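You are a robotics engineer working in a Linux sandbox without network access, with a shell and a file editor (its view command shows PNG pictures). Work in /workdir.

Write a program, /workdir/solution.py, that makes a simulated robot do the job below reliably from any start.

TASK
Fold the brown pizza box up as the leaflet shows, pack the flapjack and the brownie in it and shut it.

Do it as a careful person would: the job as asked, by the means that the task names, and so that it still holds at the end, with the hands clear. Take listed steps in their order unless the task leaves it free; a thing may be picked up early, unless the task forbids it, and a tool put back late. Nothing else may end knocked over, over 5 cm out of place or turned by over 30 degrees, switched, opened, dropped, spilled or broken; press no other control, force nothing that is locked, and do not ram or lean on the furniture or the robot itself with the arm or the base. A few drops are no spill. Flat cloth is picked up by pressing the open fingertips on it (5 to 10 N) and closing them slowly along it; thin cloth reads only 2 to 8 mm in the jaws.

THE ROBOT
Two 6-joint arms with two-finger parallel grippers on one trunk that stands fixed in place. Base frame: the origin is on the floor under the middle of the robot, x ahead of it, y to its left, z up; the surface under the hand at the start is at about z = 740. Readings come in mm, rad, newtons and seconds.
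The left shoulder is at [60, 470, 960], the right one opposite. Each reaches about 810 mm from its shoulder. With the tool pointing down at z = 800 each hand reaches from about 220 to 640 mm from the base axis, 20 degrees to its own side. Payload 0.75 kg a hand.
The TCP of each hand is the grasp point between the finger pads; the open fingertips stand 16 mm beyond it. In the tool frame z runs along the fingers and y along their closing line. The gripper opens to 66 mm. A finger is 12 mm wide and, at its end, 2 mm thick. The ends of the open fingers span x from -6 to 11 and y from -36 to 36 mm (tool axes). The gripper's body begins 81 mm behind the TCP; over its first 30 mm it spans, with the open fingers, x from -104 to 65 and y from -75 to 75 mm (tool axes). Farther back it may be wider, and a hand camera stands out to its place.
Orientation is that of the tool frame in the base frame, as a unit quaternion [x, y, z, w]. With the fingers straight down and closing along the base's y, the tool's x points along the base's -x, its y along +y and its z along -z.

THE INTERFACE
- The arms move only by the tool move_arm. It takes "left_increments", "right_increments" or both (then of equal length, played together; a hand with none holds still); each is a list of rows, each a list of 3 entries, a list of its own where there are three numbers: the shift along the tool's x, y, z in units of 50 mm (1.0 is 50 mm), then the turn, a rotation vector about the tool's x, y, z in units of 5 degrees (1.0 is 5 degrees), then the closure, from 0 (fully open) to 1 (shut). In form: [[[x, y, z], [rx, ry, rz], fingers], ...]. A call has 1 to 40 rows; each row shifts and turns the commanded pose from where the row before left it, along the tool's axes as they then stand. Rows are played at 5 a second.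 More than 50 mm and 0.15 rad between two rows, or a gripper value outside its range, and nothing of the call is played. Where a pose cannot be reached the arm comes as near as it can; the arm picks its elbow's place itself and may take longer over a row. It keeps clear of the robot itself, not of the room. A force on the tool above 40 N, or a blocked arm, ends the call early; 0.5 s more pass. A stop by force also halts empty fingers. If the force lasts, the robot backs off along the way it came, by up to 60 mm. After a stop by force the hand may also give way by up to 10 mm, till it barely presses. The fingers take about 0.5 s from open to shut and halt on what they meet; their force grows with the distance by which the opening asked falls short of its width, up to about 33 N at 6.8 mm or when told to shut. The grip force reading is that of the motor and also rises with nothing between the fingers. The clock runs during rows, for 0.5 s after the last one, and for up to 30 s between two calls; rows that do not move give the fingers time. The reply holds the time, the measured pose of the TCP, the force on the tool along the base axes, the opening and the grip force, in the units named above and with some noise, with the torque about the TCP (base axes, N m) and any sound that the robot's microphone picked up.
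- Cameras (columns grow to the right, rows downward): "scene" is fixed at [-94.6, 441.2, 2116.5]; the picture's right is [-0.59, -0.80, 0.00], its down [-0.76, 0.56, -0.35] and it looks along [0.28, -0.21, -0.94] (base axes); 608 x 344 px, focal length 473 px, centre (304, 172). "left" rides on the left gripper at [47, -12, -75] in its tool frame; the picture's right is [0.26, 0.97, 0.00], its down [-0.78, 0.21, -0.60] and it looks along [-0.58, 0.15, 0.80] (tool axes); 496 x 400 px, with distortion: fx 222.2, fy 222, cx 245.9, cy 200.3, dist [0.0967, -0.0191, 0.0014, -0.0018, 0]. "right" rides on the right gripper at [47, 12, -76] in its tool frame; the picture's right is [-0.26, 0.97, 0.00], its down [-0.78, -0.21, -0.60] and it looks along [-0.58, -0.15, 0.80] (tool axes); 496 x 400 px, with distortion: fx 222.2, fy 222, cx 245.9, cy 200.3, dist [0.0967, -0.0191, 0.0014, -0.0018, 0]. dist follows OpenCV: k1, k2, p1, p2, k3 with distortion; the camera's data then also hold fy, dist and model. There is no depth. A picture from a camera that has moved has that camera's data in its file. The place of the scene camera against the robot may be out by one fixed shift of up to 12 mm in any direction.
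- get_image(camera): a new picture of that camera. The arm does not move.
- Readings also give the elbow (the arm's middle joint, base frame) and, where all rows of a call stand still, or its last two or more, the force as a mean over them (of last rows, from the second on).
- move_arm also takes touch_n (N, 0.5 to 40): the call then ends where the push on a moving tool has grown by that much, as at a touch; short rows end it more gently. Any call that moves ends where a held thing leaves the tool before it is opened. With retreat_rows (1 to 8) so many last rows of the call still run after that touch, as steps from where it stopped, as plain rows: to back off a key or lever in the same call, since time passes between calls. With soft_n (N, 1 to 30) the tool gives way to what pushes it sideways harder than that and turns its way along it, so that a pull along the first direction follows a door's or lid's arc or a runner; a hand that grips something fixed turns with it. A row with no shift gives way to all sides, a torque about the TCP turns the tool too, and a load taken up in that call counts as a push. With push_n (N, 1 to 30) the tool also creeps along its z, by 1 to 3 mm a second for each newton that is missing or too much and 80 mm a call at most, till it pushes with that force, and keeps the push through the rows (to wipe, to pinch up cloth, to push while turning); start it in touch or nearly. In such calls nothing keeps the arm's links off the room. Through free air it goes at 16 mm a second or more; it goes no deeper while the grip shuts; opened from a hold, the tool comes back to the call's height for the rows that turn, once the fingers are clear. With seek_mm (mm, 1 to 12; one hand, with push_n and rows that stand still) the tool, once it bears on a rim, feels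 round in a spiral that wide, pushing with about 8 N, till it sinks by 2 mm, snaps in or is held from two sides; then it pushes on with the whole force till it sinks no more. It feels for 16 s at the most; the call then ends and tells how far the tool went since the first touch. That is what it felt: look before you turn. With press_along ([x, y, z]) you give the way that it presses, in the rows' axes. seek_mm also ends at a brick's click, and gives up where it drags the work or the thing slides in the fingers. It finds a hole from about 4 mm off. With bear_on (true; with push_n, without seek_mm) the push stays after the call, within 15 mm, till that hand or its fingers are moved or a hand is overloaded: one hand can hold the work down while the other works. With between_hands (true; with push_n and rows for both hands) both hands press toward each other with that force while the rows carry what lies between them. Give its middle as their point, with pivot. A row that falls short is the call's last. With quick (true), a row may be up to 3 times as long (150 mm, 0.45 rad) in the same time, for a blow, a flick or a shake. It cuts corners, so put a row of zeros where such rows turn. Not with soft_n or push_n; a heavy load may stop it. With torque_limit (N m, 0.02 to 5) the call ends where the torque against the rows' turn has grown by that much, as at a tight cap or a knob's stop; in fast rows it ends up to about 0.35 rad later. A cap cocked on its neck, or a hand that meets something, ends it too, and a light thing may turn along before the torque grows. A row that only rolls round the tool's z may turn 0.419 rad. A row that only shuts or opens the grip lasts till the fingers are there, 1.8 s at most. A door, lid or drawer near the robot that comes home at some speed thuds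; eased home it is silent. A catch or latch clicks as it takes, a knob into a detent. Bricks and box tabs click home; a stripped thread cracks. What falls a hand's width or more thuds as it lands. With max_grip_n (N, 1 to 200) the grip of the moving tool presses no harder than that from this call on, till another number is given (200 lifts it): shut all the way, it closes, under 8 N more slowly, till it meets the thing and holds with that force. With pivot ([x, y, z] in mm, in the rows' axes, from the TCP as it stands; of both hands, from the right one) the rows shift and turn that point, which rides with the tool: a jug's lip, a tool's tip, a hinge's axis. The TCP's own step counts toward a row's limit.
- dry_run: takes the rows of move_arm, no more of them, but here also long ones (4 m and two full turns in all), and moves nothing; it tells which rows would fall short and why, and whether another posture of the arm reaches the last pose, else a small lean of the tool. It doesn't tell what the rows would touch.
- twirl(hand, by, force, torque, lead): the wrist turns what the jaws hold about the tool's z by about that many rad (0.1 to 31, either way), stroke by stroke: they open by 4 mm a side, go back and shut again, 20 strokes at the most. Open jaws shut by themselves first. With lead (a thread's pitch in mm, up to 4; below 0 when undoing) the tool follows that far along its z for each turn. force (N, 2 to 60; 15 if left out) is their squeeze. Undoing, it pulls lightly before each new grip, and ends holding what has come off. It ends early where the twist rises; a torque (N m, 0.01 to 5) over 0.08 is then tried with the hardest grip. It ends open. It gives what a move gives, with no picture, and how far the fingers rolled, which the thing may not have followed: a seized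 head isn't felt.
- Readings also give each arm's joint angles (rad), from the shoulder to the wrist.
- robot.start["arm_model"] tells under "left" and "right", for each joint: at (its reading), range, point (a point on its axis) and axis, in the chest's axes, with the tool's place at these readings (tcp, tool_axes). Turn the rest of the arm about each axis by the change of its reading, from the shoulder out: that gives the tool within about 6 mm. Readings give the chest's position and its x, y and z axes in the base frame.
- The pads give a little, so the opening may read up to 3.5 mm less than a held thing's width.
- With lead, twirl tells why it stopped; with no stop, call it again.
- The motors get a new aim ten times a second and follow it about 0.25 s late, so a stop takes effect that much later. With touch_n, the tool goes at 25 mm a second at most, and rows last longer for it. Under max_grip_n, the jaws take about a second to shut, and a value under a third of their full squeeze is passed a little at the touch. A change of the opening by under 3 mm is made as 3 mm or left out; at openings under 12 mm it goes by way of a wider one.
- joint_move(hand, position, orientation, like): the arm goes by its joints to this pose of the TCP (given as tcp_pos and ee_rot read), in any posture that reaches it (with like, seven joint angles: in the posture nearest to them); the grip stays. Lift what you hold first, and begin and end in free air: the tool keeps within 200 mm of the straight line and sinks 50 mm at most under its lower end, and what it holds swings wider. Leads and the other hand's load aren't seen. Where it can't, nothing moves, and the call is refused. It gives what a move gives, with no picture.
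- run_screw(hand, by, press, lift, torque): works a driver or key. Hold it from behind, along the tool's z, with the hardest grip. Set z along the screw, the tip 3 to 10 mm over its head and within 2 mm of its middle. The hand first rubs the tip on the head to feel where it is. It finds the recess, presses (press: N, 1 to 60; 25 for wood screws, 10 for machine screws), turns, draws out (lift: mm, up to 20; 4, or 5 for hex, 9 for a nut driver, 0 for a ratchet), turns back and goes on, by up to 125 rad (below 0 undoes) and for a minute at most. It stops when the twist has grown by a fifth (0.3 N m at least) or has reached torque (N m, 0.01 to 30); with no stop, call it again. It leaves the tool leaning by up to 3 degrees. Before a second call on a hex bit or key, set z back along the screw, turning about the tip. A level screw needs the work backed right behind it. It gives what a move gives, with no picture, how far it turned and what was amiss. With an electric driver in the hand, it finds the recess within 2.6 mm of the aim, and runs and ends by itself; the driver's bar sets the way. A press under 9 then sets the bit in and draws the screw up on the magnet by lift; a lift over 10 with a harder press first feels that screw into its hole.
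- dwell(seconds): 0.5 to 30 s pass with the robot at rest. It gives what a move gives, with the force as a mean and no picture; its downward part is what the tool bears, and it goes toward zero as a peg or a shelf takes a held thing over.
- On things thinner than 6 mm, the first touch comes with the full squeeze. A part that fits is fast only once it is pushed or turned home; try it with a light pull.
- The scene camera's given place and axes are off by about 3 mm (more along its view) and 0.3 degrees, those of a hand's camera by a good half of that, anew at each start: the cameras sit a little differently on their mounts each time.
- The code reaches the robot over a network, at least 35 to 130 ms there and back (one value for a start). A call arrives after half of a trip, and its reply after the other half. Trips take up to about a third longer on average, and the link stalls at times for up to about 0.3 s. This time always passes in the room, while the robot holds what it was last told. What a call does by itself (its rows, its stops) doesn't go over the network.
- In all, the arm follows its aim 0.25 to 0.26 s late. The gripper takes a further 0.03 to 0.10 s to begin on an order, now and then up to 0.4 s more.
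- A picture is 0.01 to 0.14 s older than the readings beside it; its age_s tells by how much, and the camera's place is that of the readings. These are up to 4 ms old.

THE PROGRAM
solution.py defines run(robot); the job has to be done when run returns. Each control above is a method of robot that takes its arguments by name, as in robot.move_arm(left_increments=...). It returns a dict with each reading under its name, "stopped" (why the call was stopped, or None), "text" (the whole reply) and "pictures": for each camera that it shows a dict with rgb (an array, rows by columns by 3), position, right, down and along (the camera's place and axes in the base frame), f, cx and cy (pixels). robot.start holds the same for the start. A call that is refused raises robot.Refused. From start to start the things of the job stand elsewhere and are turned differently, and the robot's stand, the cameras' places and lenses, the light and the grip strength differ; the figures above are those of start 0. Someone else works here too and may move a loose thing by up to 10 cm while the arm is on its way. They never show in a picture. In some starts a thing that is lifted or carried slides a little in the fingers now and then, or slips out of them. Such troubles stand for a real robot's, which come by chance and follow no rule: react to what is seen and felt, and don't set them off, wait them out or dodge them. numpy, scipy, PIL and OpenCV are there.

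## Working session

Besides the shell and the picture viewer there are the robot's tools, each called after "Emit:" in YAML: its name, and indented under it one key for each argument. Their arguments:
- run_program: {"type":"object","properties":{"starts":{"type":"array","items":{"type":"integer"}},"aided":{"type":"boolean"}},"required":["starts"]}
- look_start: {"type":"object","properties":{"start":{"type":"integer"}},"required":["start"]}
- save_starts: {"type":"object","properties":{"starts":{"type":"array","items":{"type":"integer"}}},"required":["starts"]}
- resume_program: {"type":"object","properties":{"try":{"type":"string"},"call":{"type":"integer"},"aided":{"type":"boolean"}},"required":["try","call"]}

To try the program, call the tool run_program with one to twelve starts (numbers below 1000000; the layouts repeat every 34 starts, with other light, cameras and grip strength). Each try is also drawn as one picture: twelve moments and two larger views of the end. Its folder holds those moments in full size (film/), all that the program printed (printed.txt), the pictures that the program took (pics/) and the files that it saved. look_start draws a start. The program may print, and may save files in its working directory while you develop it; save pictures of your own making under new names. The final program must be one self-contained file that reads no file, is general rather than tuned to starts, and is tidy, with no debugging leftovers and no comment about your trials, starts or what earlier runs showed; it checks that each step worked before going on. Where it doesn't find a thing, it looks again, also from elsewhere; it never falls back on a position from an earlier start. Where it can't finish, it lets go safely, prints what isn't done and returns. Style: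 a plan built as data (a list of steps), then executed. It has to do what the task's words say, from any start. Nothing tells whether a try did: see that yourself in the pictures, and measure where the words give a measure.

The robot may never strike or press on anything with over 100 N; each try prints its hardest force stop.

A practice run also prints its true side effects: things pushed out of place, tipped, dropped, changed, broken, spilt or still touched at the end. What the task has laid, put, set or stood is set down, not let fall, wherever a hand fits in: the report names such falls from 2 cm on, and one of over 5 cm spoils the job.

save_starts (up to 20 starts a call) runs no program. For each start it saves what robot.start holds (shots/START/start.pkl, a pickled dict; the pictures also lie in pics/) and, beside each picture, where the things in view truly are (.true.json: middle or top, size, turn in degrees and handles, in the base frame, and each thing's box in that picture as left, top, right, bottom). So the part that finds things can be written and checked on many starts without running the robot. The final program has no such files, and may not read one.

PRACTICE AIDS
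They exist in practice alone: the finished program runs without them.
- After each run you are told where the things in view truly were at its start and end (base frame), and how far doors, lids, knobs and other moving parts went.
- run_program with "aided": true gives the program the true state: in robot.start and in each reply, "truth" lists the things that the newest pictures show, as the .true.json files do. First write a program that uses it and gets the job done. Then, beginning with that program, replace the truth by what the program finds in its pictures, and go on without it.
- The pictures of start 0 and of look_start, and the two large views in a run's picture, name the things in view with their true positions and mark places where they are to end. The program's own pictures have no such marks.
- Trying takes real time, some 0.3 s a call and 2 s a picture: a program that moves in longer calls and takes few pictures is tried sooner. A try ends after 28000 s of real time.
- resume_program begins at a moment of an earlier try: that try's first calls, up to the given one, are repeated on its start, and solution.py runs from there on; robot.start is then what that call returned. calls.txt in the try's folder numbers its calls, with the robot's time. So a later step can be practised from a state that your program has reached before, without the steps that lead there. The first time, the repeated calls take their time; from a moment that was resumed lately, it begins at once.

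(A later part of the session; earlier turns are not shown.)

```bash
cd /workdir && cat src/d_vision.py
```

```text
# ---------------------------------------------------------------- seeing

LEAFLET_WIDTH, LEAFLET_HEIGHT, LEAFLET_LEAN = 420.0, 265.0, 27.0
TABLE_FRONT, TABLE_BACK, TABLE_END = -450.0, 250.0, 650.0     # the table's edges, from the leaflet's lower edge
CELL = 4.0
MAP_X, MAP_Y = np.arange(-100, 1100, CELL), np.arange(-700, 1150, CELL)
MAP = grid(MAP_X, MAP_Y).reshape(len(MAP_X), len(MAP_Y), 2)


class View:
    """A picture and the camera that took it."""

    def __init__(self, picture, arm=None):
        self.lens, self.arm = picture, arm
        self.read_q = arm.solve(arm.seat @ camera_pose(picture) @ inv(arm.mount))[0] if arm else None
        self.rgb = picture['rgb'].astype(np.float32)
        total = self.rgb.sum(2)
        self.brown = cv2.GaussianBlur((self.rgb[..., 0] - self.rgb[..., 2]) / (total + 30), (0, 0), .8)
        self.light = cv2.GaussianBlur(total / 3, (0, 0), .8)
        self.dark = .45 * np.percentile(self.light, 70)
        for side in (1, -1) if arm else ():
            self.hide((FINGER_CORNERS + [0, arm.width / 2, 0]) * [1, side, 1], arm.mount)

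    def hide(self, corners, pose):
        """Black out what lies behind a body with these corners."""
        for image in (self.light, self.brown):
            cv2.fillConvexPoly(image, cv2.convexHull(self.project(corners, pose).astype(np.int32)), 0)

    def of_bar(self, bar, box):
        """A copy in which this bar is browner than card, and the raised panels of the box are blacked out."""
        view, lit = copy(self), self.light > self.dark
        grey = np.percentile(self.brown[lit], 15)
        logs = np.log(cv2.GaussianBlur(self.rgb, (0, 0), 1) + 4)
        *weights, constant = TINTS[bar.name]
        tint = (logs - np.median(logs[lit & (self.brown <= grey + .01)], 0)) @ weights + constant
        view.alike = ndimage.grey_closing(np.minimum(vote(tint, .5, .3), vote(self.brown, grey + .06, .03)), 3)
        view.brown = self.brown + .04 * cv2.GaussianBlur(view.alike, (0, 0), .6)
        view.light = np.where(self.brown > grey + .08, np.maximum(self.light, self.dark + 1), self.light)
        for outline in BOX.outlines(box.state):
            if outline[:, 2].max() > TABLE + 20:
                view.hide(outline, self.pose)
        return view

    def hide_balls(self, balls):
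        around = unit(grid(*[(-1, 0, 1)] * 3))
        for ball in placed(inv(self.pose), balls):
            if ball[2] > 1.5 * ball[3]:
                self.hide(ball[:3] + ball[3] * around, np.eye(4))

    @property
    def pose(self):
        if self.arm is None:
            return camera_pose(self.lens)
        return self.arm.forward(self.read_q + self.arm.offset) @ self.arm.camera

    def project(self, points, pose):
        d = apply(inv(pose), points)
        depth = np.maximum(d[..., 2], 1)
        x, y = d[..., 0] / depth, d[..., 1] / depth
        k1, k2, p1, p2, _ = self.lens.get('dist', [0] * 5)
        r2 = np.minimum(x * x + y * y, 3)
        radial, near = 1 + k1 * r2 + k2 * r2 * r2, r2 < 3
        x, y = (x * radial + near * (2 * p1 * x * y + p2 * (r2 + 2 * x * x)),
                y * radial + near * (2 * p2 * x * y + p1 * (r2 + 2 * y * y)))
        f, fy = self.lens['f'], self.lens.get('fy', self.lens['f'])
        return np.stack([x * f + self.lens['cx'], y * fy + self.lens['cy']], -1).clip(-3e4, 3e4)

    def in_the_open(self, points):
        """Which points the robot's plate does not hide."""
        eye = self.pose[:3, 3]
        crossing = points + (eye - points) * (PLATE_TOP - 15 - TABLE) / max(eye[2] - TABLE, 120)
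        return (crossing[..., 0] > PLATE_FRONT - 10) | (abs(crossing[..., 1]) > PLATE_END - 10)

    def silhouette(self, shape, state, pose):
        mask = np.zeros(self.light.shape, np.uint8)
        for part, border in zip(shape.parts(state), shape.border):
            for z in np.linspace(0, shape.thickness, 2 + int(shape.thickness / 4)):
                corners = self.project(apply(part, with_column(border, z)), pose)
                cv2.fillPoly(mask, [np.round(corners * 16).astype(np.int32)], 1, shift=4)
        return mask

    def agreement(self, shape, states, pose):
        """For each state of a thing, the brown pixels that it covers less the grey ones."""
        masks, lit = np.array([self.silhouette(shape, state, pose) for state in states]), self.light > self.dark
        level = (np.median(self.brown[lit & masks.all(0)]) + np.percentile(self.brown[lit], 15)) / 2
        return (masks * lit * vote(self.brown, level, .03)).sum((1, 2))

    def from_above(self, image, height=0.0):
        """The image laid out on the map of the table; not a number where it shows nothing."""
        points = with_column(MAP.reshape(-1, 2), TABLE + height)
        pixels = self.project(points, self.pose)
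        pixels[~self.in_the_open(points)] = -9
        pixels = pixels.reshape(MAP.shape).astype(np.float32)
        return cv2.remap(image, pixels, None, cv2.INTER_LINEAR, borderValue=[np.nan] * 3)


def sample(image, pixels, outside=np.nan):
    return ndimage.map_coordinates(image, [pixels[..., 1], pixels[..., 0]], output=float, order=1, cval=outside)


def match_outline(view, shape, state, pose, reach):
    """Look for the step from brown to grey across the shape's silhouette, up to so many pixels off.

    Gives the points of the rim that ought to show, their panels, the way outward in the picture,
    and the pixels where the step was found (not a number where none was).
    """
    parts = shape.parts(state)[shape.owner]

    def world(points, z):
        return apply(parts, with_column(points, z)[:, None])[:, 0]

    def pixels(points, z):
        return view.project(world(points, z), pose)

    middle = pixels(shape.rim, shape.thickness / 2)
    along = pixels(shape.rim + shape.normal[:, ::-1] * [-1, 1], shape.thickness / 2) - middle
    outward = unit(along[:, ::-1] * [-1, 1])
    facing = ((pixels(shape.rim + shape.normal, shape.thickness / 2) - middle) * outward).sum(1)
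    outward *= np.sign(facing)[:, None]
    height = shape.thickness * (((pixels(shape.rim, shape.thickness) - middle) * outward).sum(1) > 0)
    at = pixels(shape.rim, height)
    covered = view.silhouette(shape, state, pose)
    shows = (abs(facing) > .12 * norm(along, axis=1)) & view.in_the_open(world(shape.rim, 0))
    for step in (2, 4):
        shows &= sample(covered, at + step * outward, 1) < .3
    shows &= (sample(view.light, at + 3 * outward, 0) > view.dark) & (sample(view.light, at - 3 * outward, 0) > 0)
    at, outward = at[shows], outward[shows]

    steps = np.arange(-reach - 3, reach + 3.1, .5)
    line = at[:, None] + outward[:, None] * steps[:, None]
    brown, light = sample(view.brown, line), sample(view.light, line)
    clear = (brown[:, :-12] - brown[:, 12:] > .06) & (light[:, 12:] > view.dark)
    slope = np.where(clear, brown[:, 4:-8] - brown[:, 8:-4], 0)
    best, each = slope.argmax(1).clip(1, slope.shape[1] - 2), np.arange(len(at))
    before, peak, after = (slope[each, best + k] for k in (-1, 0, 1))
    found = (peak > .025) & (peak >= np.maximum(before, after))
    off = steps[6:-6][best] + .25 * (before - after) / np.minimum(before - 2 * peak + after, -1e-9)
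    target = at + outward * np.where(found, off, np.nan)[:, None]
    return with_column(shape.rim, height)[shows], shape.owner[shows], outward, target


@dataclass
class Fit:
    state: np.ndarray
    cov: np.ndarray
    camera: np.ndarray
    camera_cov: np.ndarray
    due: int                           # points of the rim that ought to lie on an edge in the picture
    hits: int                          # those that do

    @property
    def share(self):
        return self.hits / max(self.due, 1)


def fit_outline(view, shape, state, cov, camera_spread, reaches):
    """The state of a thing and the pose of the camera that best explain its silhouette in a picture."""
    size, pose = len(state), view.pose
    start = np.r_[state, np.zeros(6)]
    prior = np.diag(np.r_[np.zeros(size), np.asarray(camera_spread, float) ** -2])
    prior[:size, :size] = inv(cov)
    x, information, misses = start.copy(), prior, np.zeros(0)
    for reach in reaches:
        points, owner, outward, target = match_outline(view, shape, x[:size], pose @ from_vector(x[size:]), reach)
        found = np.isfinite(target[:, 0])
        misses = np.full(len(found), np.inf)
        if found.sum() < 8:
            break
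        noise = max(.8, reach / 3)
        for _ in range(3):
            trials = x + .01 * np.vstack([np.zeros(len(x)), np.eye(len(x))])
            world = apply(shape.parts(trials[:, :size])[:, owner[found]], points[found, None])[..., 0, :]
            cameras = pose @ np.array([from_vector(v) for v in trials[:, size:]])
            errors = ((view.project(world, cameras) - target[found]) * outward[found]).sum(-1)
            slopes = (errors[1:] - errors[0]) / .01
            weights = 1 / (1 + (errors[0] / max(.6, reach / 5)) ** 2) / noise ** 2
            information = prior + (slopes * weights) @ slopes.T
            x -= np.linalg.solve(information, slopes @ (weights * errors[0]) + prior @ (x - start))
        misses[found] = abs(errors[0])
    cov = inv(information)
    return Fit(x[:size], cov[:size, :size], pose @ from_vector(x[size:]), cov[size:, size:], len(misses),
               int((misses < 1.3).sum()))


def table_map(views):
    """Colours on the map, as multiples of the table's own; not a number where no picture shows anything."""
    layers = [np.full(MAP.shape[:2] + (3,), np.nan)]
    for view in views:
        brown, light, rgb = map(view.from_above, (view.brown, view.light, view.rgb))
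        lit = (light > view.dark) & (norm(MAP - [400, 100], axis=-1) < 450)
        if lit.sum() > 300:
            grey = np.percentile(brown[lit], 20)
            shown = (light > view.dark) | (brown > grey + .1)
            layers.append(np.where(shown[..., None], rgb / np.median(rgb[lit & (brown <= grey + .01)], 0), np.nan))
    layers = np.sort(layers, 0)
    count = np.isfinite(layers).sum(0, keepdims=True)
    return sum(np.take_along_axis(layers, k, 0)[0] for k in (count // 2, (count - 1) // 2)) / 2


def brownness(colours):
    return (colours[..., 0] - colours[..., 2]) / (colours.sum(-1) + 1e-6)


def vote(values, level, width):
    """From -1 well below the level to 1 well above it, and 0 where nothing is known."""
    return np.nan_to_num(np.clip((values - level) / width, -1, 1)).astype(np.float32)


def best_places(evidence, stencil, yaws, count, spacing):
    """The places (score, x, y, yaw) where a stencil, given for each yaw, agrees best with a map."""
    scores = np.array([cv2.filter2D(evidence, -1, stencil(yaw), borderType=cv2.BORDER_CONSTANT) for yaw in yaws])
    places = []
    for _ in range(count):
        k, i, j = np.unravel_index(scores.argmax(), scores.shape)
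        places.append((scores[k, i, j], MAP_X[i], MAP_Y[j], yaws[k]))
        alike = abs(wrap(yaws - yaws[k])) < spacing[1]
        scores[alike[:, None, None] & (norm(MAP - MAP[i, j], axis=-1) < spacing[0])] = -np.inf
    return places


def footprint_stencil(shape, angles, fringe):
    """Weights that add up to 1 over the shape as seen from above, and to -1 over a fringe round it."""
    def stencil(yaw):
        borders = [outline[:, 1::-1] / CELL for outline in shape.outlines(shape.state(angles, (0, 0, yaw)))]
        half = int(max(abs(b).max() for b in borders) + fringe / CELL + 2)
        inside = np.zeros((2 * half + 1,) * 2, np.uint8)
        for border in borders:
            cv2.fillPoly(inside, [np.round((border + half) * 16).astype(np.int32)], 1, shift=4)
        around = (ndimage.distance_transform_edt(1 - inside) <= fringe / CELL) & (inside == 0)
        return (inside / inside.sum() - around / around.sum()).astype(np.float32)
    return stencil


WIDE = (30, 30, 20, 12, 8, 5, 3, 3)
NARROW = (10, 10, 6, 4, 3, 3)
SCENE = [7, 7, 7, .3, .3, .3]          # how far a camera's pose may be out: the scene's,
LOOSE = [12, 12, 12, 4, 4, 4]          # a hand's before its arm is calibrated,
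TIGHT = [1, 1, 1, .2, .2, .2]          # and after


def find_box(views, guesses, yaws, hand_spread):
    """The box, folded by one of these sets of angles, or None. The first view is the scene's."""
    evidence = vote(brownness(table_map(views)), .09, .03)
    best, most = None, 60
    for angles in guesses:
        for _, *place in best_places(evidence, footprint_stencil(BOX, angles, 40), yaws, 4, (60, 40)):
            box, score = Thing(BOX, place), 0
            box.expect_place(place, 25, 6)
            box.expect_angles({name: angle for name, angle in angles.items() if angle}, 3)
            for view in views:
                search = (hand_spread, WIDE) if view.arm else (SCENE, NARROW)
                fit = fit_outline(view, BOX, box.state, box.cov, *search)
                score += fit.hits * fit.share ** 2
                if fit.hits > 25 and fit.share > .45:
                    box.state, box.cov = fit.state, fit.cov
            if score > most:
                best, most = box, score
    return best


def find_leaflet(colours):
    """A frame at the middle of the leaflet's lower edge, or None."""
    def stencil(yaw):
        cells = grid(*[np.arange(-70, 71) * CELL] * 2)
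        deep, along = (cells @ turn('z', yaw)[:2, :2]).T
        within = abs(along) < LEAFLET_WIDTH / 2
        paper = within & (deep > 0) & (deep < 14)
        front = within & (deep < 0) & (deep > -24)
        ends = ~within & (abs(along) < LEAFLET_WIDTH / 2 + 50) & (abs(deep) < 14)
        weights = paper / paper.sum() - (front / front.sum() + ends / ends.sum()) / 2
        return weights.reshape(141, 141).astype(np.float32)

    score, *place = best_places(vote(colours[..., 2], 1.25, .2), stencil, np.arange(-90, 91, 1.5), 1, (0, 0))[0]
    return on_table(*place) if score > 1 else None


def likeliest_place(views, room, bar):
    """Where on the table the views show most of a bar, and how well: 2 at best."""
    cells = with_column(MAP.reshape(-1, 2), TABLE)
    deep, along, _ = apply(inv(room.leaflet), cells).T
    beyond = (deep > -5) & (abs(along) < LEAFLET_WIDTH / 2 + deep / 3) | (room.support(cells) < -25)
    layers = []
    for view in views:
        view = view.of_bar(bar, room.box)
        layers.append(view.from_above(np.where(view.light > view.dark, view.alike, np.nan), BAR.thickness - 2))
    evidence = np.nansum(layers, 0) / np.isfinite(layers).sum(0).clip(1)
    evidence[beyond.reshape(evidence.shape)] = -1
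    stencil = footprint_stencil(BAR, {}, 16)
    score, *place = best_places(evidence.astype(np.float32), stencil, np.arange(-90, 90, 6.), 1, (0, 0))[0]
    return place, score


def find_bar(views, room, bar):
    """Look for a bar in the views. Tells whether a hand's camera shows it."""
    place, score = likeliest_place(views, room, bar)
    found = Thing(BAR, place).roughly(8, 6)
    for view in views if score > .9 else ():
        fit = fit_outline(view.of_bar(bar, room.box), BAR, found.state, found.cov, TIGHT, NARROW)
        if view.arm and fit.hits >= 20 and fit.share > .55:
            found.state, found.cov, bar.lost = fit.state, fit.cov, False
            room.put(bar, fit.state[:3])
    return not bar.lost


def calibrate(arms, views, blank):
    """Find joint offsets and camera mounts by which all hand views agree on the flat blank. Tells whether they do."""
    joints, camera, seat = [1, .4, .55, 3, 1.8, 3], [1.3, 1.3, 3, .15, .15, .15], [4.5, 4.5, 1.5, .25, .25]
    spread = np.r_[np.tile(joints + camera + seat, 2), 30, 30, 6]
    place = blank.state[:3].copy()
    x = np.zeros(len(spread))

    def adopt(x):
        for arm, part in zip(arms, x[:-3].reshape(2, -1)):
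            arm.offset, arm.camera = part[:6].copy(), arm.mount @ from_vector(part[6:12])
            arm.seat = shift(*arm.shoulder) @ from_vector(np.r_[part[12:], 0]) @ shift(*-arm.shoulder)
        blank.expect_place(place + x[-3:], .01, .001)

    def misfits(x):
        adopt(x)
        return np.concatenate([x / spread] + [weight @ to_vector(inv(blank.pose @ seen) @ view.pose)
                                              for view, seen, weight in sights])

    for reaches in (WIDE, WIDE[2:], NARROW):
        adopt(x)
        sights = []
        for view in views:
            fit = fit_outline(view, BOX, blank.state, blank.cov, [20, 20, 20, 5, 5, 5], reaches)
            if fit.hits > 40 and fit.share > .55:
                cov = fit.camera_cov + np.diag([.4] * 3 + [.1] * 3) ** 2
                sights.append((view, inv(blank.pose) @ fit.camera, np.linalg.cholesky(inv(cov)).T))
        result = optimize.least_squares(misfits, x, loss='soft_l1', f_scale=2, x_scale=spread)
        x = result.x
    adopt(x)
    agree = [view.arm for view in views if fit_outline(view, BOX, blank.state, blank.cov, TIGHT, (3, 3)).share > .6]
    return len(agree) >= .75 * len(views) and all(agree.count(arm) >= 4 for arm in arms)
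```

```bash
cd /workdir && cat src/e_rig.py src/a_geometry.py
```

```text
# ---------------------------------------------------------------- the room and moving about in it


class Room:
    """Where everything is."""

    def __init__(self, shoulders):
        self.shoulders = np.array(shoulders)
        self.leaflet = None            # a frame at the middle of its lower edge, x toward the wall
        self.box, self.bars = None, []
        self.cut_off = [np.zeros(3)]   # places on the table to which no way was found

    def clearance(self, balls, low=False):
        """The gap between each ball and the robot's mount, the leaflet and the wall. Low ones pass under the plate."""
        x, y, z, r = np.moveaxis(balls, -1, 0)
        aside = np.hypot(x - self.shoulders[0, 0], abs(y) - abs(self.shoulders[0, 1]))
        plate = np.max([x - PLATE_FRONT, z - PLATE_TOP, abs(y) - PLATE_END], 0)
        gap = np.minimum(plate, np.maximum(aside - 95, z - self.shoulders[0, 2] - 50))
        gap = np.where(low, np.hypot(x, y) - PLATE_FRONT, gap)
        if self.leaflet is None:
            return np.minimum(gap, z - TABLE - LEAFLET_HEIGHT - 10) - r
        deep, along, high = np.moveaxis(apply(inv(self.leaflet), balls[..., :3]), -1, 0)
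        board = np.maximum(high * sin(LEAFLET_LEAN) - deep * cos(LEAFLET_LEAN),
                           np.maximum(abs(along) - LEAFLET_WIDTH / 2, high - LEAFLET_HEIGHT))
        return np.minimum(gap, np.minimum(board - 10, TABLE_BACK - deep)) - r

    def support(self, points):
        """How far inside the table's edges these points lie."""
        deep, along, _ = np.moveaxis(apply(inv(self.leaflet), points), -1, 0)
        return np.minimum(np.minimum(deep - TABLE_FRONT, TABLE_BACK - deep), TABLE_END - abs(along))

    def put(self, bar, place):
        """Note where a bar lies, and whether that is on the card."""
        bar.expect_place(place, 4, 2)
        flat = [outline[:, :2].astype(np.float32) for outline in BOX.outlines(self.box.state)
                if outline[:, 2].max() < TABLE + 12]
        points = apply(bar.pose, with_column(.8 * BAR.border[0], 0))[:, :2]
        bar.height = CARD * any(cv2.pointPolygonTest(outline, point, False) > 0 for outline in flat for point in points)

    def loose_balls(self, but=None):
        things = [thing for thing in [self.box] + self.bars if thing not in (None, but)]
        return np.vstack([[0, 0, 0, 0]] + [thing.balls() for thing in things])


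def search_way(start, target, clear):
    """Postures from start to target with clear ways between them, found by growing branches from both ends; or None."""
    random, trees = np.random.default_rng(0), ([[start]], [[target]])
    for k in range(1200):
        own, other = trees[k % 2], trees[1 - k % 2]
        aim = np.clip((start + target) / 2 + random.normal(size=6) * [30, 30, 35, 50, 25, 70], *LIMITS)
        branch = min(own, key=lambda branch: norm(branch[-1] - aim))
        new = branch[-1] + 25 * unit(aim - branch[-1])
        if clear(branch[-1], new):
            own.append(branch + [new])
            near = min(other, key=lambda branch: norm(branch[-1] - new))
            if clear(new, near[-1]):
                rest = (own[-1] + near[::-1])[::1 - k % 2 * 2]
                stops = [rest.pop(0)]
                while rest:
                    farthest = next((n for n in range(len(rest) - 1, 0, -1) if clear(stops[-1], rest[n])), 0)
                    stops, rest = stops + [rest[farthest]], rest[farthest + 1:]
                return stops
    return None


class Rig:
    """Both arms, their cameras and the room."""

    def __init__(self, robot):
        self.robot = robot
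        self.arms = [Arm(name, robot.start) for name in ('left', 'right')]
        self.room = Room([arm.shoulder for arm in self.arms])
        self.heard, self.doubts = '', []

    def other(self, arm):
        return self.arms[arm is self.arms[0]]

    def take(self, reply):
        """Note the readings, and give the reason if the call ended early."""
        short = re.search(r'(\w+) hand out of reach.*', reply['text'])
        for arm in self.arms:
            arm.read(reply)
            if reply['stopped']:
                arm.sent = arm.command(arm.q)      # a stop leaves the arm held where it is
            elif short:
                arm.sent = arm.command(arm.q, -arm.force)      # a row that falls short leaves it pressing
                arm.balks += [arm.q] * (arm.name == short[1])
        self.heard += ''.join(line for line in reply['text'].splitlines() if line.startswith('heard'))
        return reply['stopped'] or short and short[0]

    def play(self, aims, **options):
        """Lead the arms through their lists of aims, together. Where fingers only lose touch, they carry on."""
        count, done, stops = max(map(len, aims.values())), 0, 0
        aims = {arm: own + [arm.aim(arm.goal)] * (count - len(own)) for arm, own in aims.items()}
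        while done < count:
            rows, served = {arm.name + '_increments': [] for arm in aims}, []
            while done < count:
                parts = max(len(between(arm.sent, own[done][0], 48, 8.3)) for arm, own in aims.items())
                if len(served) + parts > 40:
                    break
                for arm, own in aims.items():
                    rows[arm.name + '_increments'] += arm.rows(*own[done], parts)
                served, done = served + [done] * parts, done + 1
            carrying = any(arm.holds_bar for arm in aims)
            stopped = self.take(self.robot.move_arm(**rows, **options))
            if stopped:
                if 'held thing left' not in stopped or carrying or stops > 5:
                    raise Trouble(stopped)
                row = re.search(r'row (\d+)', stopped)
                done, stops = served[min(int(row[1]), len(served)) - 1 if row else -1], stops + 1

    def go(self, arm, ways, within=np.eye(4), **options):
        self.play({arm: arm.aims([way.within(within) for way in ways])}, **options)

    def wait(self, seconds):
        self.take(self.robot.dwell(seconds=seconds))

    def look(self, arm=None):
        name = arm.name if arm else 'scene'
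        view = View(self.robot.get_image(camera=name)['pictures'][name], arm)
        for other in self.arms:
            if other is not arm:
                view.hide_balls(other.balls(other.q, other.width))
        return view

    def room_for(self, arm, q, gap, bar=None, grip=None):
        """How near the arm, and the bar that it holds in that grip, come to anything at each of these postures."""
        balls, other, caught = arm.balls(q, gap), self.other(arm), np.inf
        if bar:
            carried = arm.forward(q) @ inv(grip)
            balls = np.concatenate([placed(carried, CARRIED_BALLS), balls], -2)
            caught = np.maximum(self.room.support(carried[:, :3, 3]) - 25, 0)      # by the table, should it slip
        near = np.minimum(caught, apart(balls, other.balls(other.q, other.gap)).min(-1) - 10)
        outer = balls[..., :-UPPER_ARM_BALLS, :]
        things = np.minimum(apart(outer, self.room.loose_balls(bar)), outer[..., 2] - outer[..., 3] - TABLE)
        return np.minimum(near, np.minimum(things, self.room.clearance(outer)).min(-1))

    def route(self, arm, start, target, gap, *load):
        """A clear way in joint space from one posture to another, or None."""
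        def rising(q, by):
            """Postures that lead straight up from one."""
            heights = np.linspace(0, by, int(by / 70) + 2)[1:]
            ups, spare = arm.solve(shift(z=heights) @ arm.forward(q))
            return [up if able else q - [0, h / 12, 0, 0, 0, 0] for up, able, h in zip(ups, spare > 0, heights)]

        def through(stops):
            return np.vstack([arm.swing(a, b) for a, b in zip(stops, stops[1:])])

        def clear(*stops):
            path = through(stops)
            near_ends = (at_ends + cdist(path, [start, target]) / 2).min(1)
            needed = np.maximum(min(margin, *at_ends), np.minimum(near_ends, 6))
            return arm.slack(path).min() > slack and (self.room_for(arm, path, gap, *load) >= needed).all()

        at_ends = self.room_for(arm, np.array([start, target]), gap, *load) - 3
        slack = min(0, arm.slack(start), arm.slack(target)) - 6
        home = self.home(arm)
        middles = [rising((start + target) / 2, height)[-1:] for height in (25, 60, 140)]
        overhead = [np.r_[q[0], home[1:5], q[5]] for q in (start, target)]
        options = [[], *middles] + [rising(start, h) + rising(target, h)[::-1] for h in (50, 120)]
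        options += [rising(start, up) + vias + rising(target, down)[::-1] for up, down in grid(*[(10, 80, 200)] * 2)
                    for vias in (middles[-1], [home], overhead)]
        for margin, vias in itertools.product((20, 10), options):
            if clear(start, *vias, target):
                return through([start, *vias, target])
        stops = search_way(start, target, clear)
        if stops or min(norm(start - home), norm(target - home)) < 10:
            return stops and through(stops)
        legs = [self.route(arm, *ends, gap, *load) for ends in ((start, home), (home, target))]
        return None if any(leg is None for leg in legs) else np.vstack(legs)

    def travel(self, arm, target, gap=None, *load):
        """Bring a hand through free air to a posture."""
        arm.gap = arm.gap if gap is None else gap
        path = self.route(arm, arm.goal, target, arm.gap, *load)
        if path is None:
            raise Trouble(f'no clear way for the {arm.name} hand')
        try:
            self.play({arm: [arm.aim(q) for q in path]})
        finally:
            arm.sync()

    def travel_to(self, arm, pose, gap=None, *load):
        q, slack = arm.solve(pose)
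        if slack < -10:
            raise Trouble(f'the {arm.name} hand cannot reach')
        self.travel(arm, q, gap, *load)

    @staticmethod
    def home(arm):
        return np.array([-10 * arm.side, -25, 95, 0, 85, 0])

    def go_home(self, arm):
        if abs(arm.goal - self.home(arm)).max() > 5:
            self.travel(arm, self.home(arm))

    def withdraw(self):
        """Let go, draw the fingers back the way they point, and take both arms home."""
        arms = sorted(self.arms, key=lambda arm: -arm.tip[2, 3])
        busy = [arm for arm in arms if self.room_for(arm, arm.q[None], arm.width)[0] < 15 or arm.width > arm.gap + 1]
        for arm in arms:
            arm.goal, arm.load = arm.q, np.zeros(3)
        for arm in busy:
            arm.gap = OPEN if arm.width > 6 else 24 * (arm.width > 1)
        if busy:
            self.play({arm: [arm.aim(arm.goal)] * 3 for arm in busy}, max_grip_n=FULL_GRIP)
        for arm in busy:
            for back in (shift(z=25) @ arm.tip @ shift(z=-65), shift(z=70) @ arm.tip, arm.tip @ shift(z=-40)):
                if arm.solve(back)[1] > -8:
                    self.go(arm, [Way(back, arm.gap, pace=12)])
                    break
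        for arm in arms:
            self.go_home(arm)

    def recover(self):
        """Withdraw, and try again if something stops a hand on its way."""
        for _ in range(3):
            with suppress(Trouble):
                return self.withdraw()
        raise Trouble('the hands are not free')

    def confirm(self, arm, thing):
        """Correct a thing's place by what the hand's camera shows, till a picture needs no correction.

        A view that has raised a doubt before, about a place where the thing was then found after all, is a poor one.
        """
        first = thing.state[:3].copy()
        for _ in range(3):
            belief, view = thing.roughly(4, 1.5, 6), self.look(arm)
            view = view.of_bar(thing, self.room.box) if thing.shape is BAR else view
            fit = fit_outline(view, thing.shape, belief.state, belief.cov, TIGHT, NARROW)
            if fit.due < 20:
                return
            if fit.share < .45 or norm((fit.state[:3] - first)[:2]) > 16:
                break
            thing.expect_place(fit.state[:3], 2, 1)
            if norm(fit.state[:2] - belief.state[:2]) < 2.5:
                return
        thing.expect_place(first, 4, 2)
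        doubt = np.r_[first, arm.q / 2]
        if all(norm(doubt - earlier) > 8 for earlier in self.doubts):
            self.doubts.append(doubt)
            raise Trouble('a thing is not where it was')

    def look_over(self, target, aside=(0, 0), height=340):
        """A view of the target from as nearly above it, or above a point beside it, as a hand can get."""
        options = []
        for arm in self.arms:
            q = self.viewpoints(arm, target, [height, height + 70], [0, 10, 20, 32, 45])
            off = norm((arm.forward(q) @ arm.camera)[:, :2, 3] - target[:2] - aside, axis=1)
            options += zip(off + norm(q - arm.goal, axis=1) / 3, itertools.repeat(arm), q)
        if not options:
            raise Trouble('no place to look from')
        _, arm, q = min(options, key=lambda option: option[0])
        self.go_home(self.other(arm))
        self.travel(arm, q, OPEN)
        view = self.look(arm)
        self.go_home(arm)
        return view

    def viewpoints(self, arm, target, distances, tilts):
        """Free postures in which the hand's camera has the target in view, clear of the fingers."""
        azimuth, tilt, roll, distance = grid(range(0, 360, 30), tilts, range(0, 360, 30), distances).T
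        cameras = shift(*target) @ pointing(azimuth, tilt, roll) @ shift(z=-distance) @ turn('x', -14)
        q, slack = arm.solve(cameras @ inv(arm.camera))
        q = q[slack > 10]
        return q[self.room_for(arm, q, OPEN) > 25] if len(q) else q
"""Fold the pizza box as its leaflet shows, pack the two bars in it and shut it.

Lengths are in mm, angles in degrees, forces in N. Poses are 4 x 4 matrices.
"""
import itertools
import re
from contextlib import suppress
from copy import copy
from dataclasses import dataclass, replace

import cv2
import numpy as np
from scipy import ndimage, optimize
from scipy.sparse import coo_matrix
from scipy.sparse.csgraph import dijkstra
from scipy.spatial import cKDTree
from scipy.spatial.distance import cdist
from scipy.spatial.transform import Rotation

TABLE = 740.0                          # height of the table top
PLATE_FRONT, PLATE_TOP, PLATE_END = 175.0, 850.0, 675.0      # the robot's mounting plate, with some room round it


class Trouble(Exception):
    """A step did not work."""


# ---------------------------------------------------------------- geometry

inv = np.linalg.inv
norm = np.linalg.norm


def sin(degrees):
    return np.sin(np.radians(degrees))


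def cos(degrees):
    return np.cos(np.radians(degrees))


def atan(y, x):
    return np.degrees(np.arctan2(y, x))


def acos(x):
    return np.degrees(np.arccos(np.clip(x, -1, 1)))


def wrap(degrees, period=360):
    return (degrees + period / 2) % period - period / 2


def unit(v):
    return v / (norm(v, axis=-1, keepdims=True) + 1e-12)


def shift(x=0.0, y=0.0, z=0.0):
    xyz = np.stack(np.broadcast_arrays(x, y, z), -1)
    m = np.tile(np.eye(4), xyz.shape[:-1] + (1, 1))
    m[..., :3, 3] = xyz
    return m


def turn(axis, degrees):
    i, j = {'x': (1, 2), 'y': (2, 0), 'z': (0, 1)}[axis]
    m = np.tile(np.eye(4), np.shape(degrees) + (1, 1))
    m[..., i, i] = m[..., j, j] = cos(degrees)
    m[..., j, i] = sin(degrees)
    m[..., i, j] = -m[..., j, i]
    return m


def frame(position, axes):
    m = shift(*position)
    m[:3, :3] = axes
    return m


def on_table(x, y, yaw):
    return shift(x, y, TABLE) @ turn('z', yaw)


def place_of(pose):
    """x, y and yaw of a pose that lies on the table."""
    return np.array([pose[0, 3], pose[1, 3], atan(pose[1, 0], pose[0, 0])])


def from_vector(v):
    """The pose given by a shift and a rotation vector."""
    return frame(v[:3], Rotation.from_rotvec(v[3:], degrees=True).as_matrix())


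def to_vector(pose):
    return np.r_[pose[:3, 3], Rotation.from_matrix(pose[:3, :3]).as_rotvec(degrees=True)]


def apply(pose, points):
    return points @ np.swapaxes(pose[..., :3, :3], -1, -2) + pose[..., None, :3, 3]


def between(a, b, mm, degrees):
    """Poses from just after a up to b, no farther apart than given."""
    v = to_vector(inv(a) @ b)
    count = int(np.ceil(max(norm(v[:3]) / mm, norm(v[3:]) / degrees, 1e-3)))
    return [a @ from_vector(v * k / count) for k in range(1, count + 1)]


def grid(*axes):
    return np.stack(np.meshgrid(*axes, indexing='ij'), -1).reshape(-1, len(axes)).astype(float)


def batches(array, size):
    return np.array_split(array, len(array) // size + 1)


def pointing(azimuth, tilt, roll=0.0):
    """Fingers lean toward the azimuth, away from straight down; at roll 0 the jaws close across that way."""
    return turn('z', azimuth) @ turn('y', 180 - tilt) @ turn('z', roll)
```

```bash
cd /workdir && cat src/b_arm.py; ls runs | tail -30; cat runs/084_start133/printed.txt
```

```text
# ---------------------------------------------------------------- the arms

OPEN = 66.0
FULL_GRIP = 200
TIP = shift(5, 0, 16)                  # between the finger ends, from the TCP; all hand poses are of this point
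AXES = 'zyyzyz'
LIMITS = np.array([[-120, -95, 15, -168, 27, -168], [120, 70, 168, 168, 119, 168]])  # the wrist stays bent one way
REACH = 601.0                          # shoulder to wrist
STIFFNESS = 1.3                        # N for each mm that the fingers are off their aim, roughly
SAG = np.array([0, -.15, -.17, -.34, -.17, 0])        # degrees per N m of the arm's own weight
GIVE = np.array([.63, .26, .27, .57, .54, 2.9])       # degrees per N m of load
MOST_GIVE = 5.6                                       # with more, the arm counts as blocked
PLAY = np.array([.24, .04, .14, .19, .17, .34])       # degrees by which friction holds a joint back ...
PLAY_PER_WEIGHT = np.array([0, .09, .13, 0, 0, 0])    # ... and more per N m that it bears

# The hand as balls (x, y, z, radius). The fingers' y counts from their pads.
FINGER_BALLS = np.array([[0, 1, -6, 6], [-2, 3, -22, 10], [-5, 6, -45, 16], [-8, 10, -72, 22]], float)
FINGER_CORNERS = np.array([[6, -1, 1], [6, 4, 1], [-6, -1, 1], [19, 28, -55], [14, 45, -90], [-35, -1, -90],
                           [-35, 45, -90]], float)
BODY_BALLS = np.array([[x, y, -115, 27] for x in (-21, 3) for y in (-55, -19, 19, 55)]
                      + [[42, y, -107, 24] for y in (-10, 10)]
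                      + [[-62, 0, -142, 36], [-98, 0, -142, 36]]
                      + [[-8, 0, z, 38] for z in (-160, -195, -228)], float)
FOREARM_BALLS = np.array([[0, 0, z, 36] for z in range(0, 290, 40)], float)
UPPER_ARM_BALLS = 5


def hand_balls(gap):
    finger = FINGER_BALLS + [0, gap / 2, 0, 0]
    return np.vstack([finger, finger * [1, -1, 1, 1], BODY_BALLS])


UPPER_HAND = hand_balls(0)[:, 2] < -30
ARM = slice(len(UPPER_HAND), None)     # the balls of forearm and upper arm


def placed(pose, balls):
    centres = apply(pose, balls[..., :3])
    return np.concatenate([centres, np.broadcast_to(balls[..., 3:], centres.shape[:-1] + (1,))], -1)


def thinned(balls, cell):
    return balls[np.unique(np.round(balls[:, :3] / cell), axis=0, return_index=True)[1]]


def apart(a, b):
    """The gap between each of the balls a and the nearest of the balls b."""
    flat = a.reshape(-1, 4)
    gaps = [(cdist(some[:, :3], b[:, :3]) - b[:, 3]).min(1) for some in batches(flat, 2000)]
    return (np.concatenate(gaps) - flat[:, 3]).reshape(a.shape[:-1])


@dataclass
class Way:
    """A waypoint of one hand."""
    pose: np.ndarray
    gap: float = OPEN
    load: tuple = (0, 0, 0)            # the force that the fingers are to exert there
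    pace: float = 20                   # mm a row
    rest: int = 0                      # rows to stand still there

    def within(self, pose):
        return replace(self, pose=pose @ self.pose, load=pose[:3, :3] @ self.load)


class Arm:
    """Kinematics and compliance of one arm. Joint angles are true ones, and alike for both sides."""

    def __init__(self, name, start):
        self.name = name
        self.side = 1 if name == 'left' else -1
        model = start['arm_model'][name]
        point = np.array(model['point'])
        self.shoulder = point[1] + np.round(start['chest position'])
        upper = point[3] - point[1]
        self.upper, self.fore = norm(upper), norm(point[5] - point[3])
        self.bend = atan(norm(upper[:2]), upper[2]) - np.degrees(model['at'][1])
        self.hand = shift(z=norm(model['tcp'] - point[5])) @ TIP
        self.offset = np.zeros(6)      # true minus read joint angles
        self.seat = np.eye(4)          # takes the arm from where it should be mounted to where it is
        self.lean = np.zeros(6)        # the way that each joint last turned
        self.load = np.zeros(3)
        self.balks = []                # postures at which the robot would not go on
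        self.read(start)
        self.gap = OPEN if self.width > OPEN - 3 else self.width
        self.mount = inv(self.read_tip) @ camera_pose(start['pictures'][name])   # as the robot takes it to be
        self.camera = self.mount       # as it is found to be
        self.sync()

    def frames(self, q):
        """The frames of the six joints and of the fingertips."""
        links = [shift(), shift(self.upper * sin(self.bend), 0, self.upper * cos(self.bend)),
                 shift(z=self.fore), shift(), shift(), self.hand]
        frames = [self.seat @ shift(*self.shoulder)]
        for j, link in enumerate(links):
            joint = frames.pop() @ turn(AXES[j], q[..., j])
            frames += [joint, joint @ link]
        return frames

    def forward(self, q):
        return self.frames(q)[-1]

    def solve(self, tip):
        """Joint angles for these poses, and how far inside the arm's range they lie (about in mm)."""
        wrist = inv(self.seat) @ tip @ inv(self.hand)
        w = wrist[..., :3, 3] - self.shoulder
        out, far = norm(w[..., :2], axis=-1), norm(w, axis=-1)
        azimuth, rise = atan(w[..., 1], w[..., 0]), atan(w[..., 2], out)
        excess = self.upper ** 2 - self.fore ** 2
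        lift = 90 - self.bend - rise - acos((far ** 2 + excess) / (2 * self.upper * far))
        pitch = 90 - rise + acos((far ** 2 - excess) / (2 * self.fore * far))
        m = turn('y', -pitch) @ turn('z', -azimuth) @ wrist
        q = np.stack([azimuth, lift, pitch - lift, atan(m[..., 1, 2], m[..., 0, 2]),
                      acos(m[..., 2, 2]), atan(m[..., 2, 1], -m[..., 2, 0])], -1)
        return q, np.minimum(self.slack(q), np.minimum(REACH - far, out - 170))

    def slack(self, q):
        housing = np.maximum(88 - q[..., 4], 125 - np.abs(q[..., 5]))   # it meets the forearm
        balking = [norm(q - balk, axis=-1) / 4 - 4 for balk in self.balks]
        return 2 * np.min([np.minimum(q - LIMITS[0], LIMITS[1] - q).min(-1), housing, *balking], 0)

    def balls(self, q, gap):
        """The hand, then forearm and upper arm, as balls."""
        frames = self.frames(q)
        upper = np.array([[0, 0, z, 45] for z in np.linspace(0, self.upper, UPPER_ARM_BALLS)])
        return np.concatenate([placed(frames[-1], hand_balls(gap)), placed(frames[2], FOREARM_BALLS),
                               placed(frames[1], upper)], -2)

    def read(self, reply):
        axes = Rotation.from_quat(reply[self.name + '_ee_rot']).as_matrix()
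        self.read_tip = frame(reply[self.name + '_tcp_pos'], axes) @ TIP
        self.q = self.solve(self.seat @ self.read_tip)[0] + self.offset
        self.tip = self.forward(self.q)
        self.width, self.force = reply[self.name + '_grip_width'], np.array(reply[self.name + '_wrist_force'])

    @property
    def holds_bar(self):
        return self.gap == 0 and 42 < self.width < 57

    def sync(self):
        """Take the place that the unloaded arm has got to as the one that it was sent to."""
        self.goal, self.load = self.q, np.zeros(3)
        self.sent = self.command(self.q, lean=self.lean)

    def command(self, q, load=(0, 0, 0), lean=0):
        """The TCP pose to ask for, so that the soft joints come to rest at q under that load."""
        frames = self.frames(q)
        at = np.array([f[:3, 3] for f in frames])
        axes = np.array([f[:3, 'xyz'.index(a)] for f, a in zip(frames, AXES)])

        def torque(point, force, joints):
            return (np.cross(point - at[:6], force) * axes).sum(1) * (np.arange(6) < joints) / 1000

        weight = (torque((at[1] + at[2]) / 2, [0, 0, -7.8], 2) + torque((at[2] + at[3]) / 2, [0, 0, -7.8], 4)
                  + torque(apply(frames[6], np.array([[-5, 0, -136]]))[0], [0, 0, -8.8], 6))
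        give = GIVE * torque(at[6], load, 6)
        give /= max(1, abs(give).max() / MOST_GIVE)
        ahead = SAG * weight + give + lean * (PLAY + PLAY_PER_WEIGHT * abs(weight))
        return inv(self.seat) @ self.forward(q - self.offset + ahead) @ inv(TIP)

    def aim(self, q):
        """The TCP pose and the opening to ask for, with q as the next goal."""
        self.lean = np.clip(self.lean + (q - self.goal) / .11, -1, 1)
        self.goal = q
        return self.command(q, self.load, self.lean), self.gap

    def aims(self, ways):
        """The aims that lead through the waypoints on straight lines."""
        aims = []
        for way in ways:
            poses = between(self.forward(self.goal), way.pose, way.pace, 6)
            loads = np.linspace(self.load, way.load, len(poses) + 1)[1:]
            self.gap = way.gap
            for pose, self.load in zip(poses, loads):
                q, slack = self.solve(pose)
                if slack < -10 or abs(q - self.goal).max() > 40:
                    raise Trouble(f'the {self.name} hand cannot reach')
                aims.append(self.aim(q))
            aims += aims[-1:] * way.rest
        return aims

    def brace(self, load, count):
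        """So many aims by which the hand stays where it is and comes to exert that force."""
        aims = []
        for self.load in np.linspace(self.load, load, count + 1)[1:]:
            aims.append(self.aim(self.goal))
        return aims

    def rows(self, pose, gap, count):
        """So many rows for move_arm that lead from the last aim to this one."""
        whole, rows = to_vector(inv(self.sent) @ pose), []
        for k in range(count):
            step = to_vector(inv(from_vector(whole * k / count)) @ from_vector(whole * (k + 1) / count))
            rows.append([(step[:3] / 50).tolist(), (step[3:] / 5).tolist(), float(1 - gap / OPEN)])
        self.sent = pose
        return rows

    def swing(self, a, b):
        """Joint angles on the straight way in joint space from just after a up to b."""
        tips = self.forward(np.linspace(a, b, 9))[:, :3, 3]
        count = max(norm(np.diff(tips, axis=0), axis=1).max() * 8 / 44, norm(b - a) / 8.5, 1)
        return np.linspace(a, b, int(np.ceil(count)) + 1)[1:]


def camera_pose(picture):
    return frame(picture['position'], Rotation.from_matrix(
        np.array([picture['right'], picture['down'], picture['along']]).T).as_matrix())
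081_start15
081_start16
081_start18
081_start21
081_start27
082_start21
083_start114
083_start115
083_start116
083_start117
083_start118
083_start119
083_start120
083_start121
083_start122
083_start123
083_start124
083_start125
084_start126
084_start127
084_start128
084_start129
084_start130
084_start131
084_start132
084_start133
084_start134
084_start135
084_start136
084_start137
pack the flapjack: the left hand has no bar in it
pack the flapjack: the left hand has no bar in it
pack the flapjack: the left hand has no bar in it
The box is folded, packed and shut.
```

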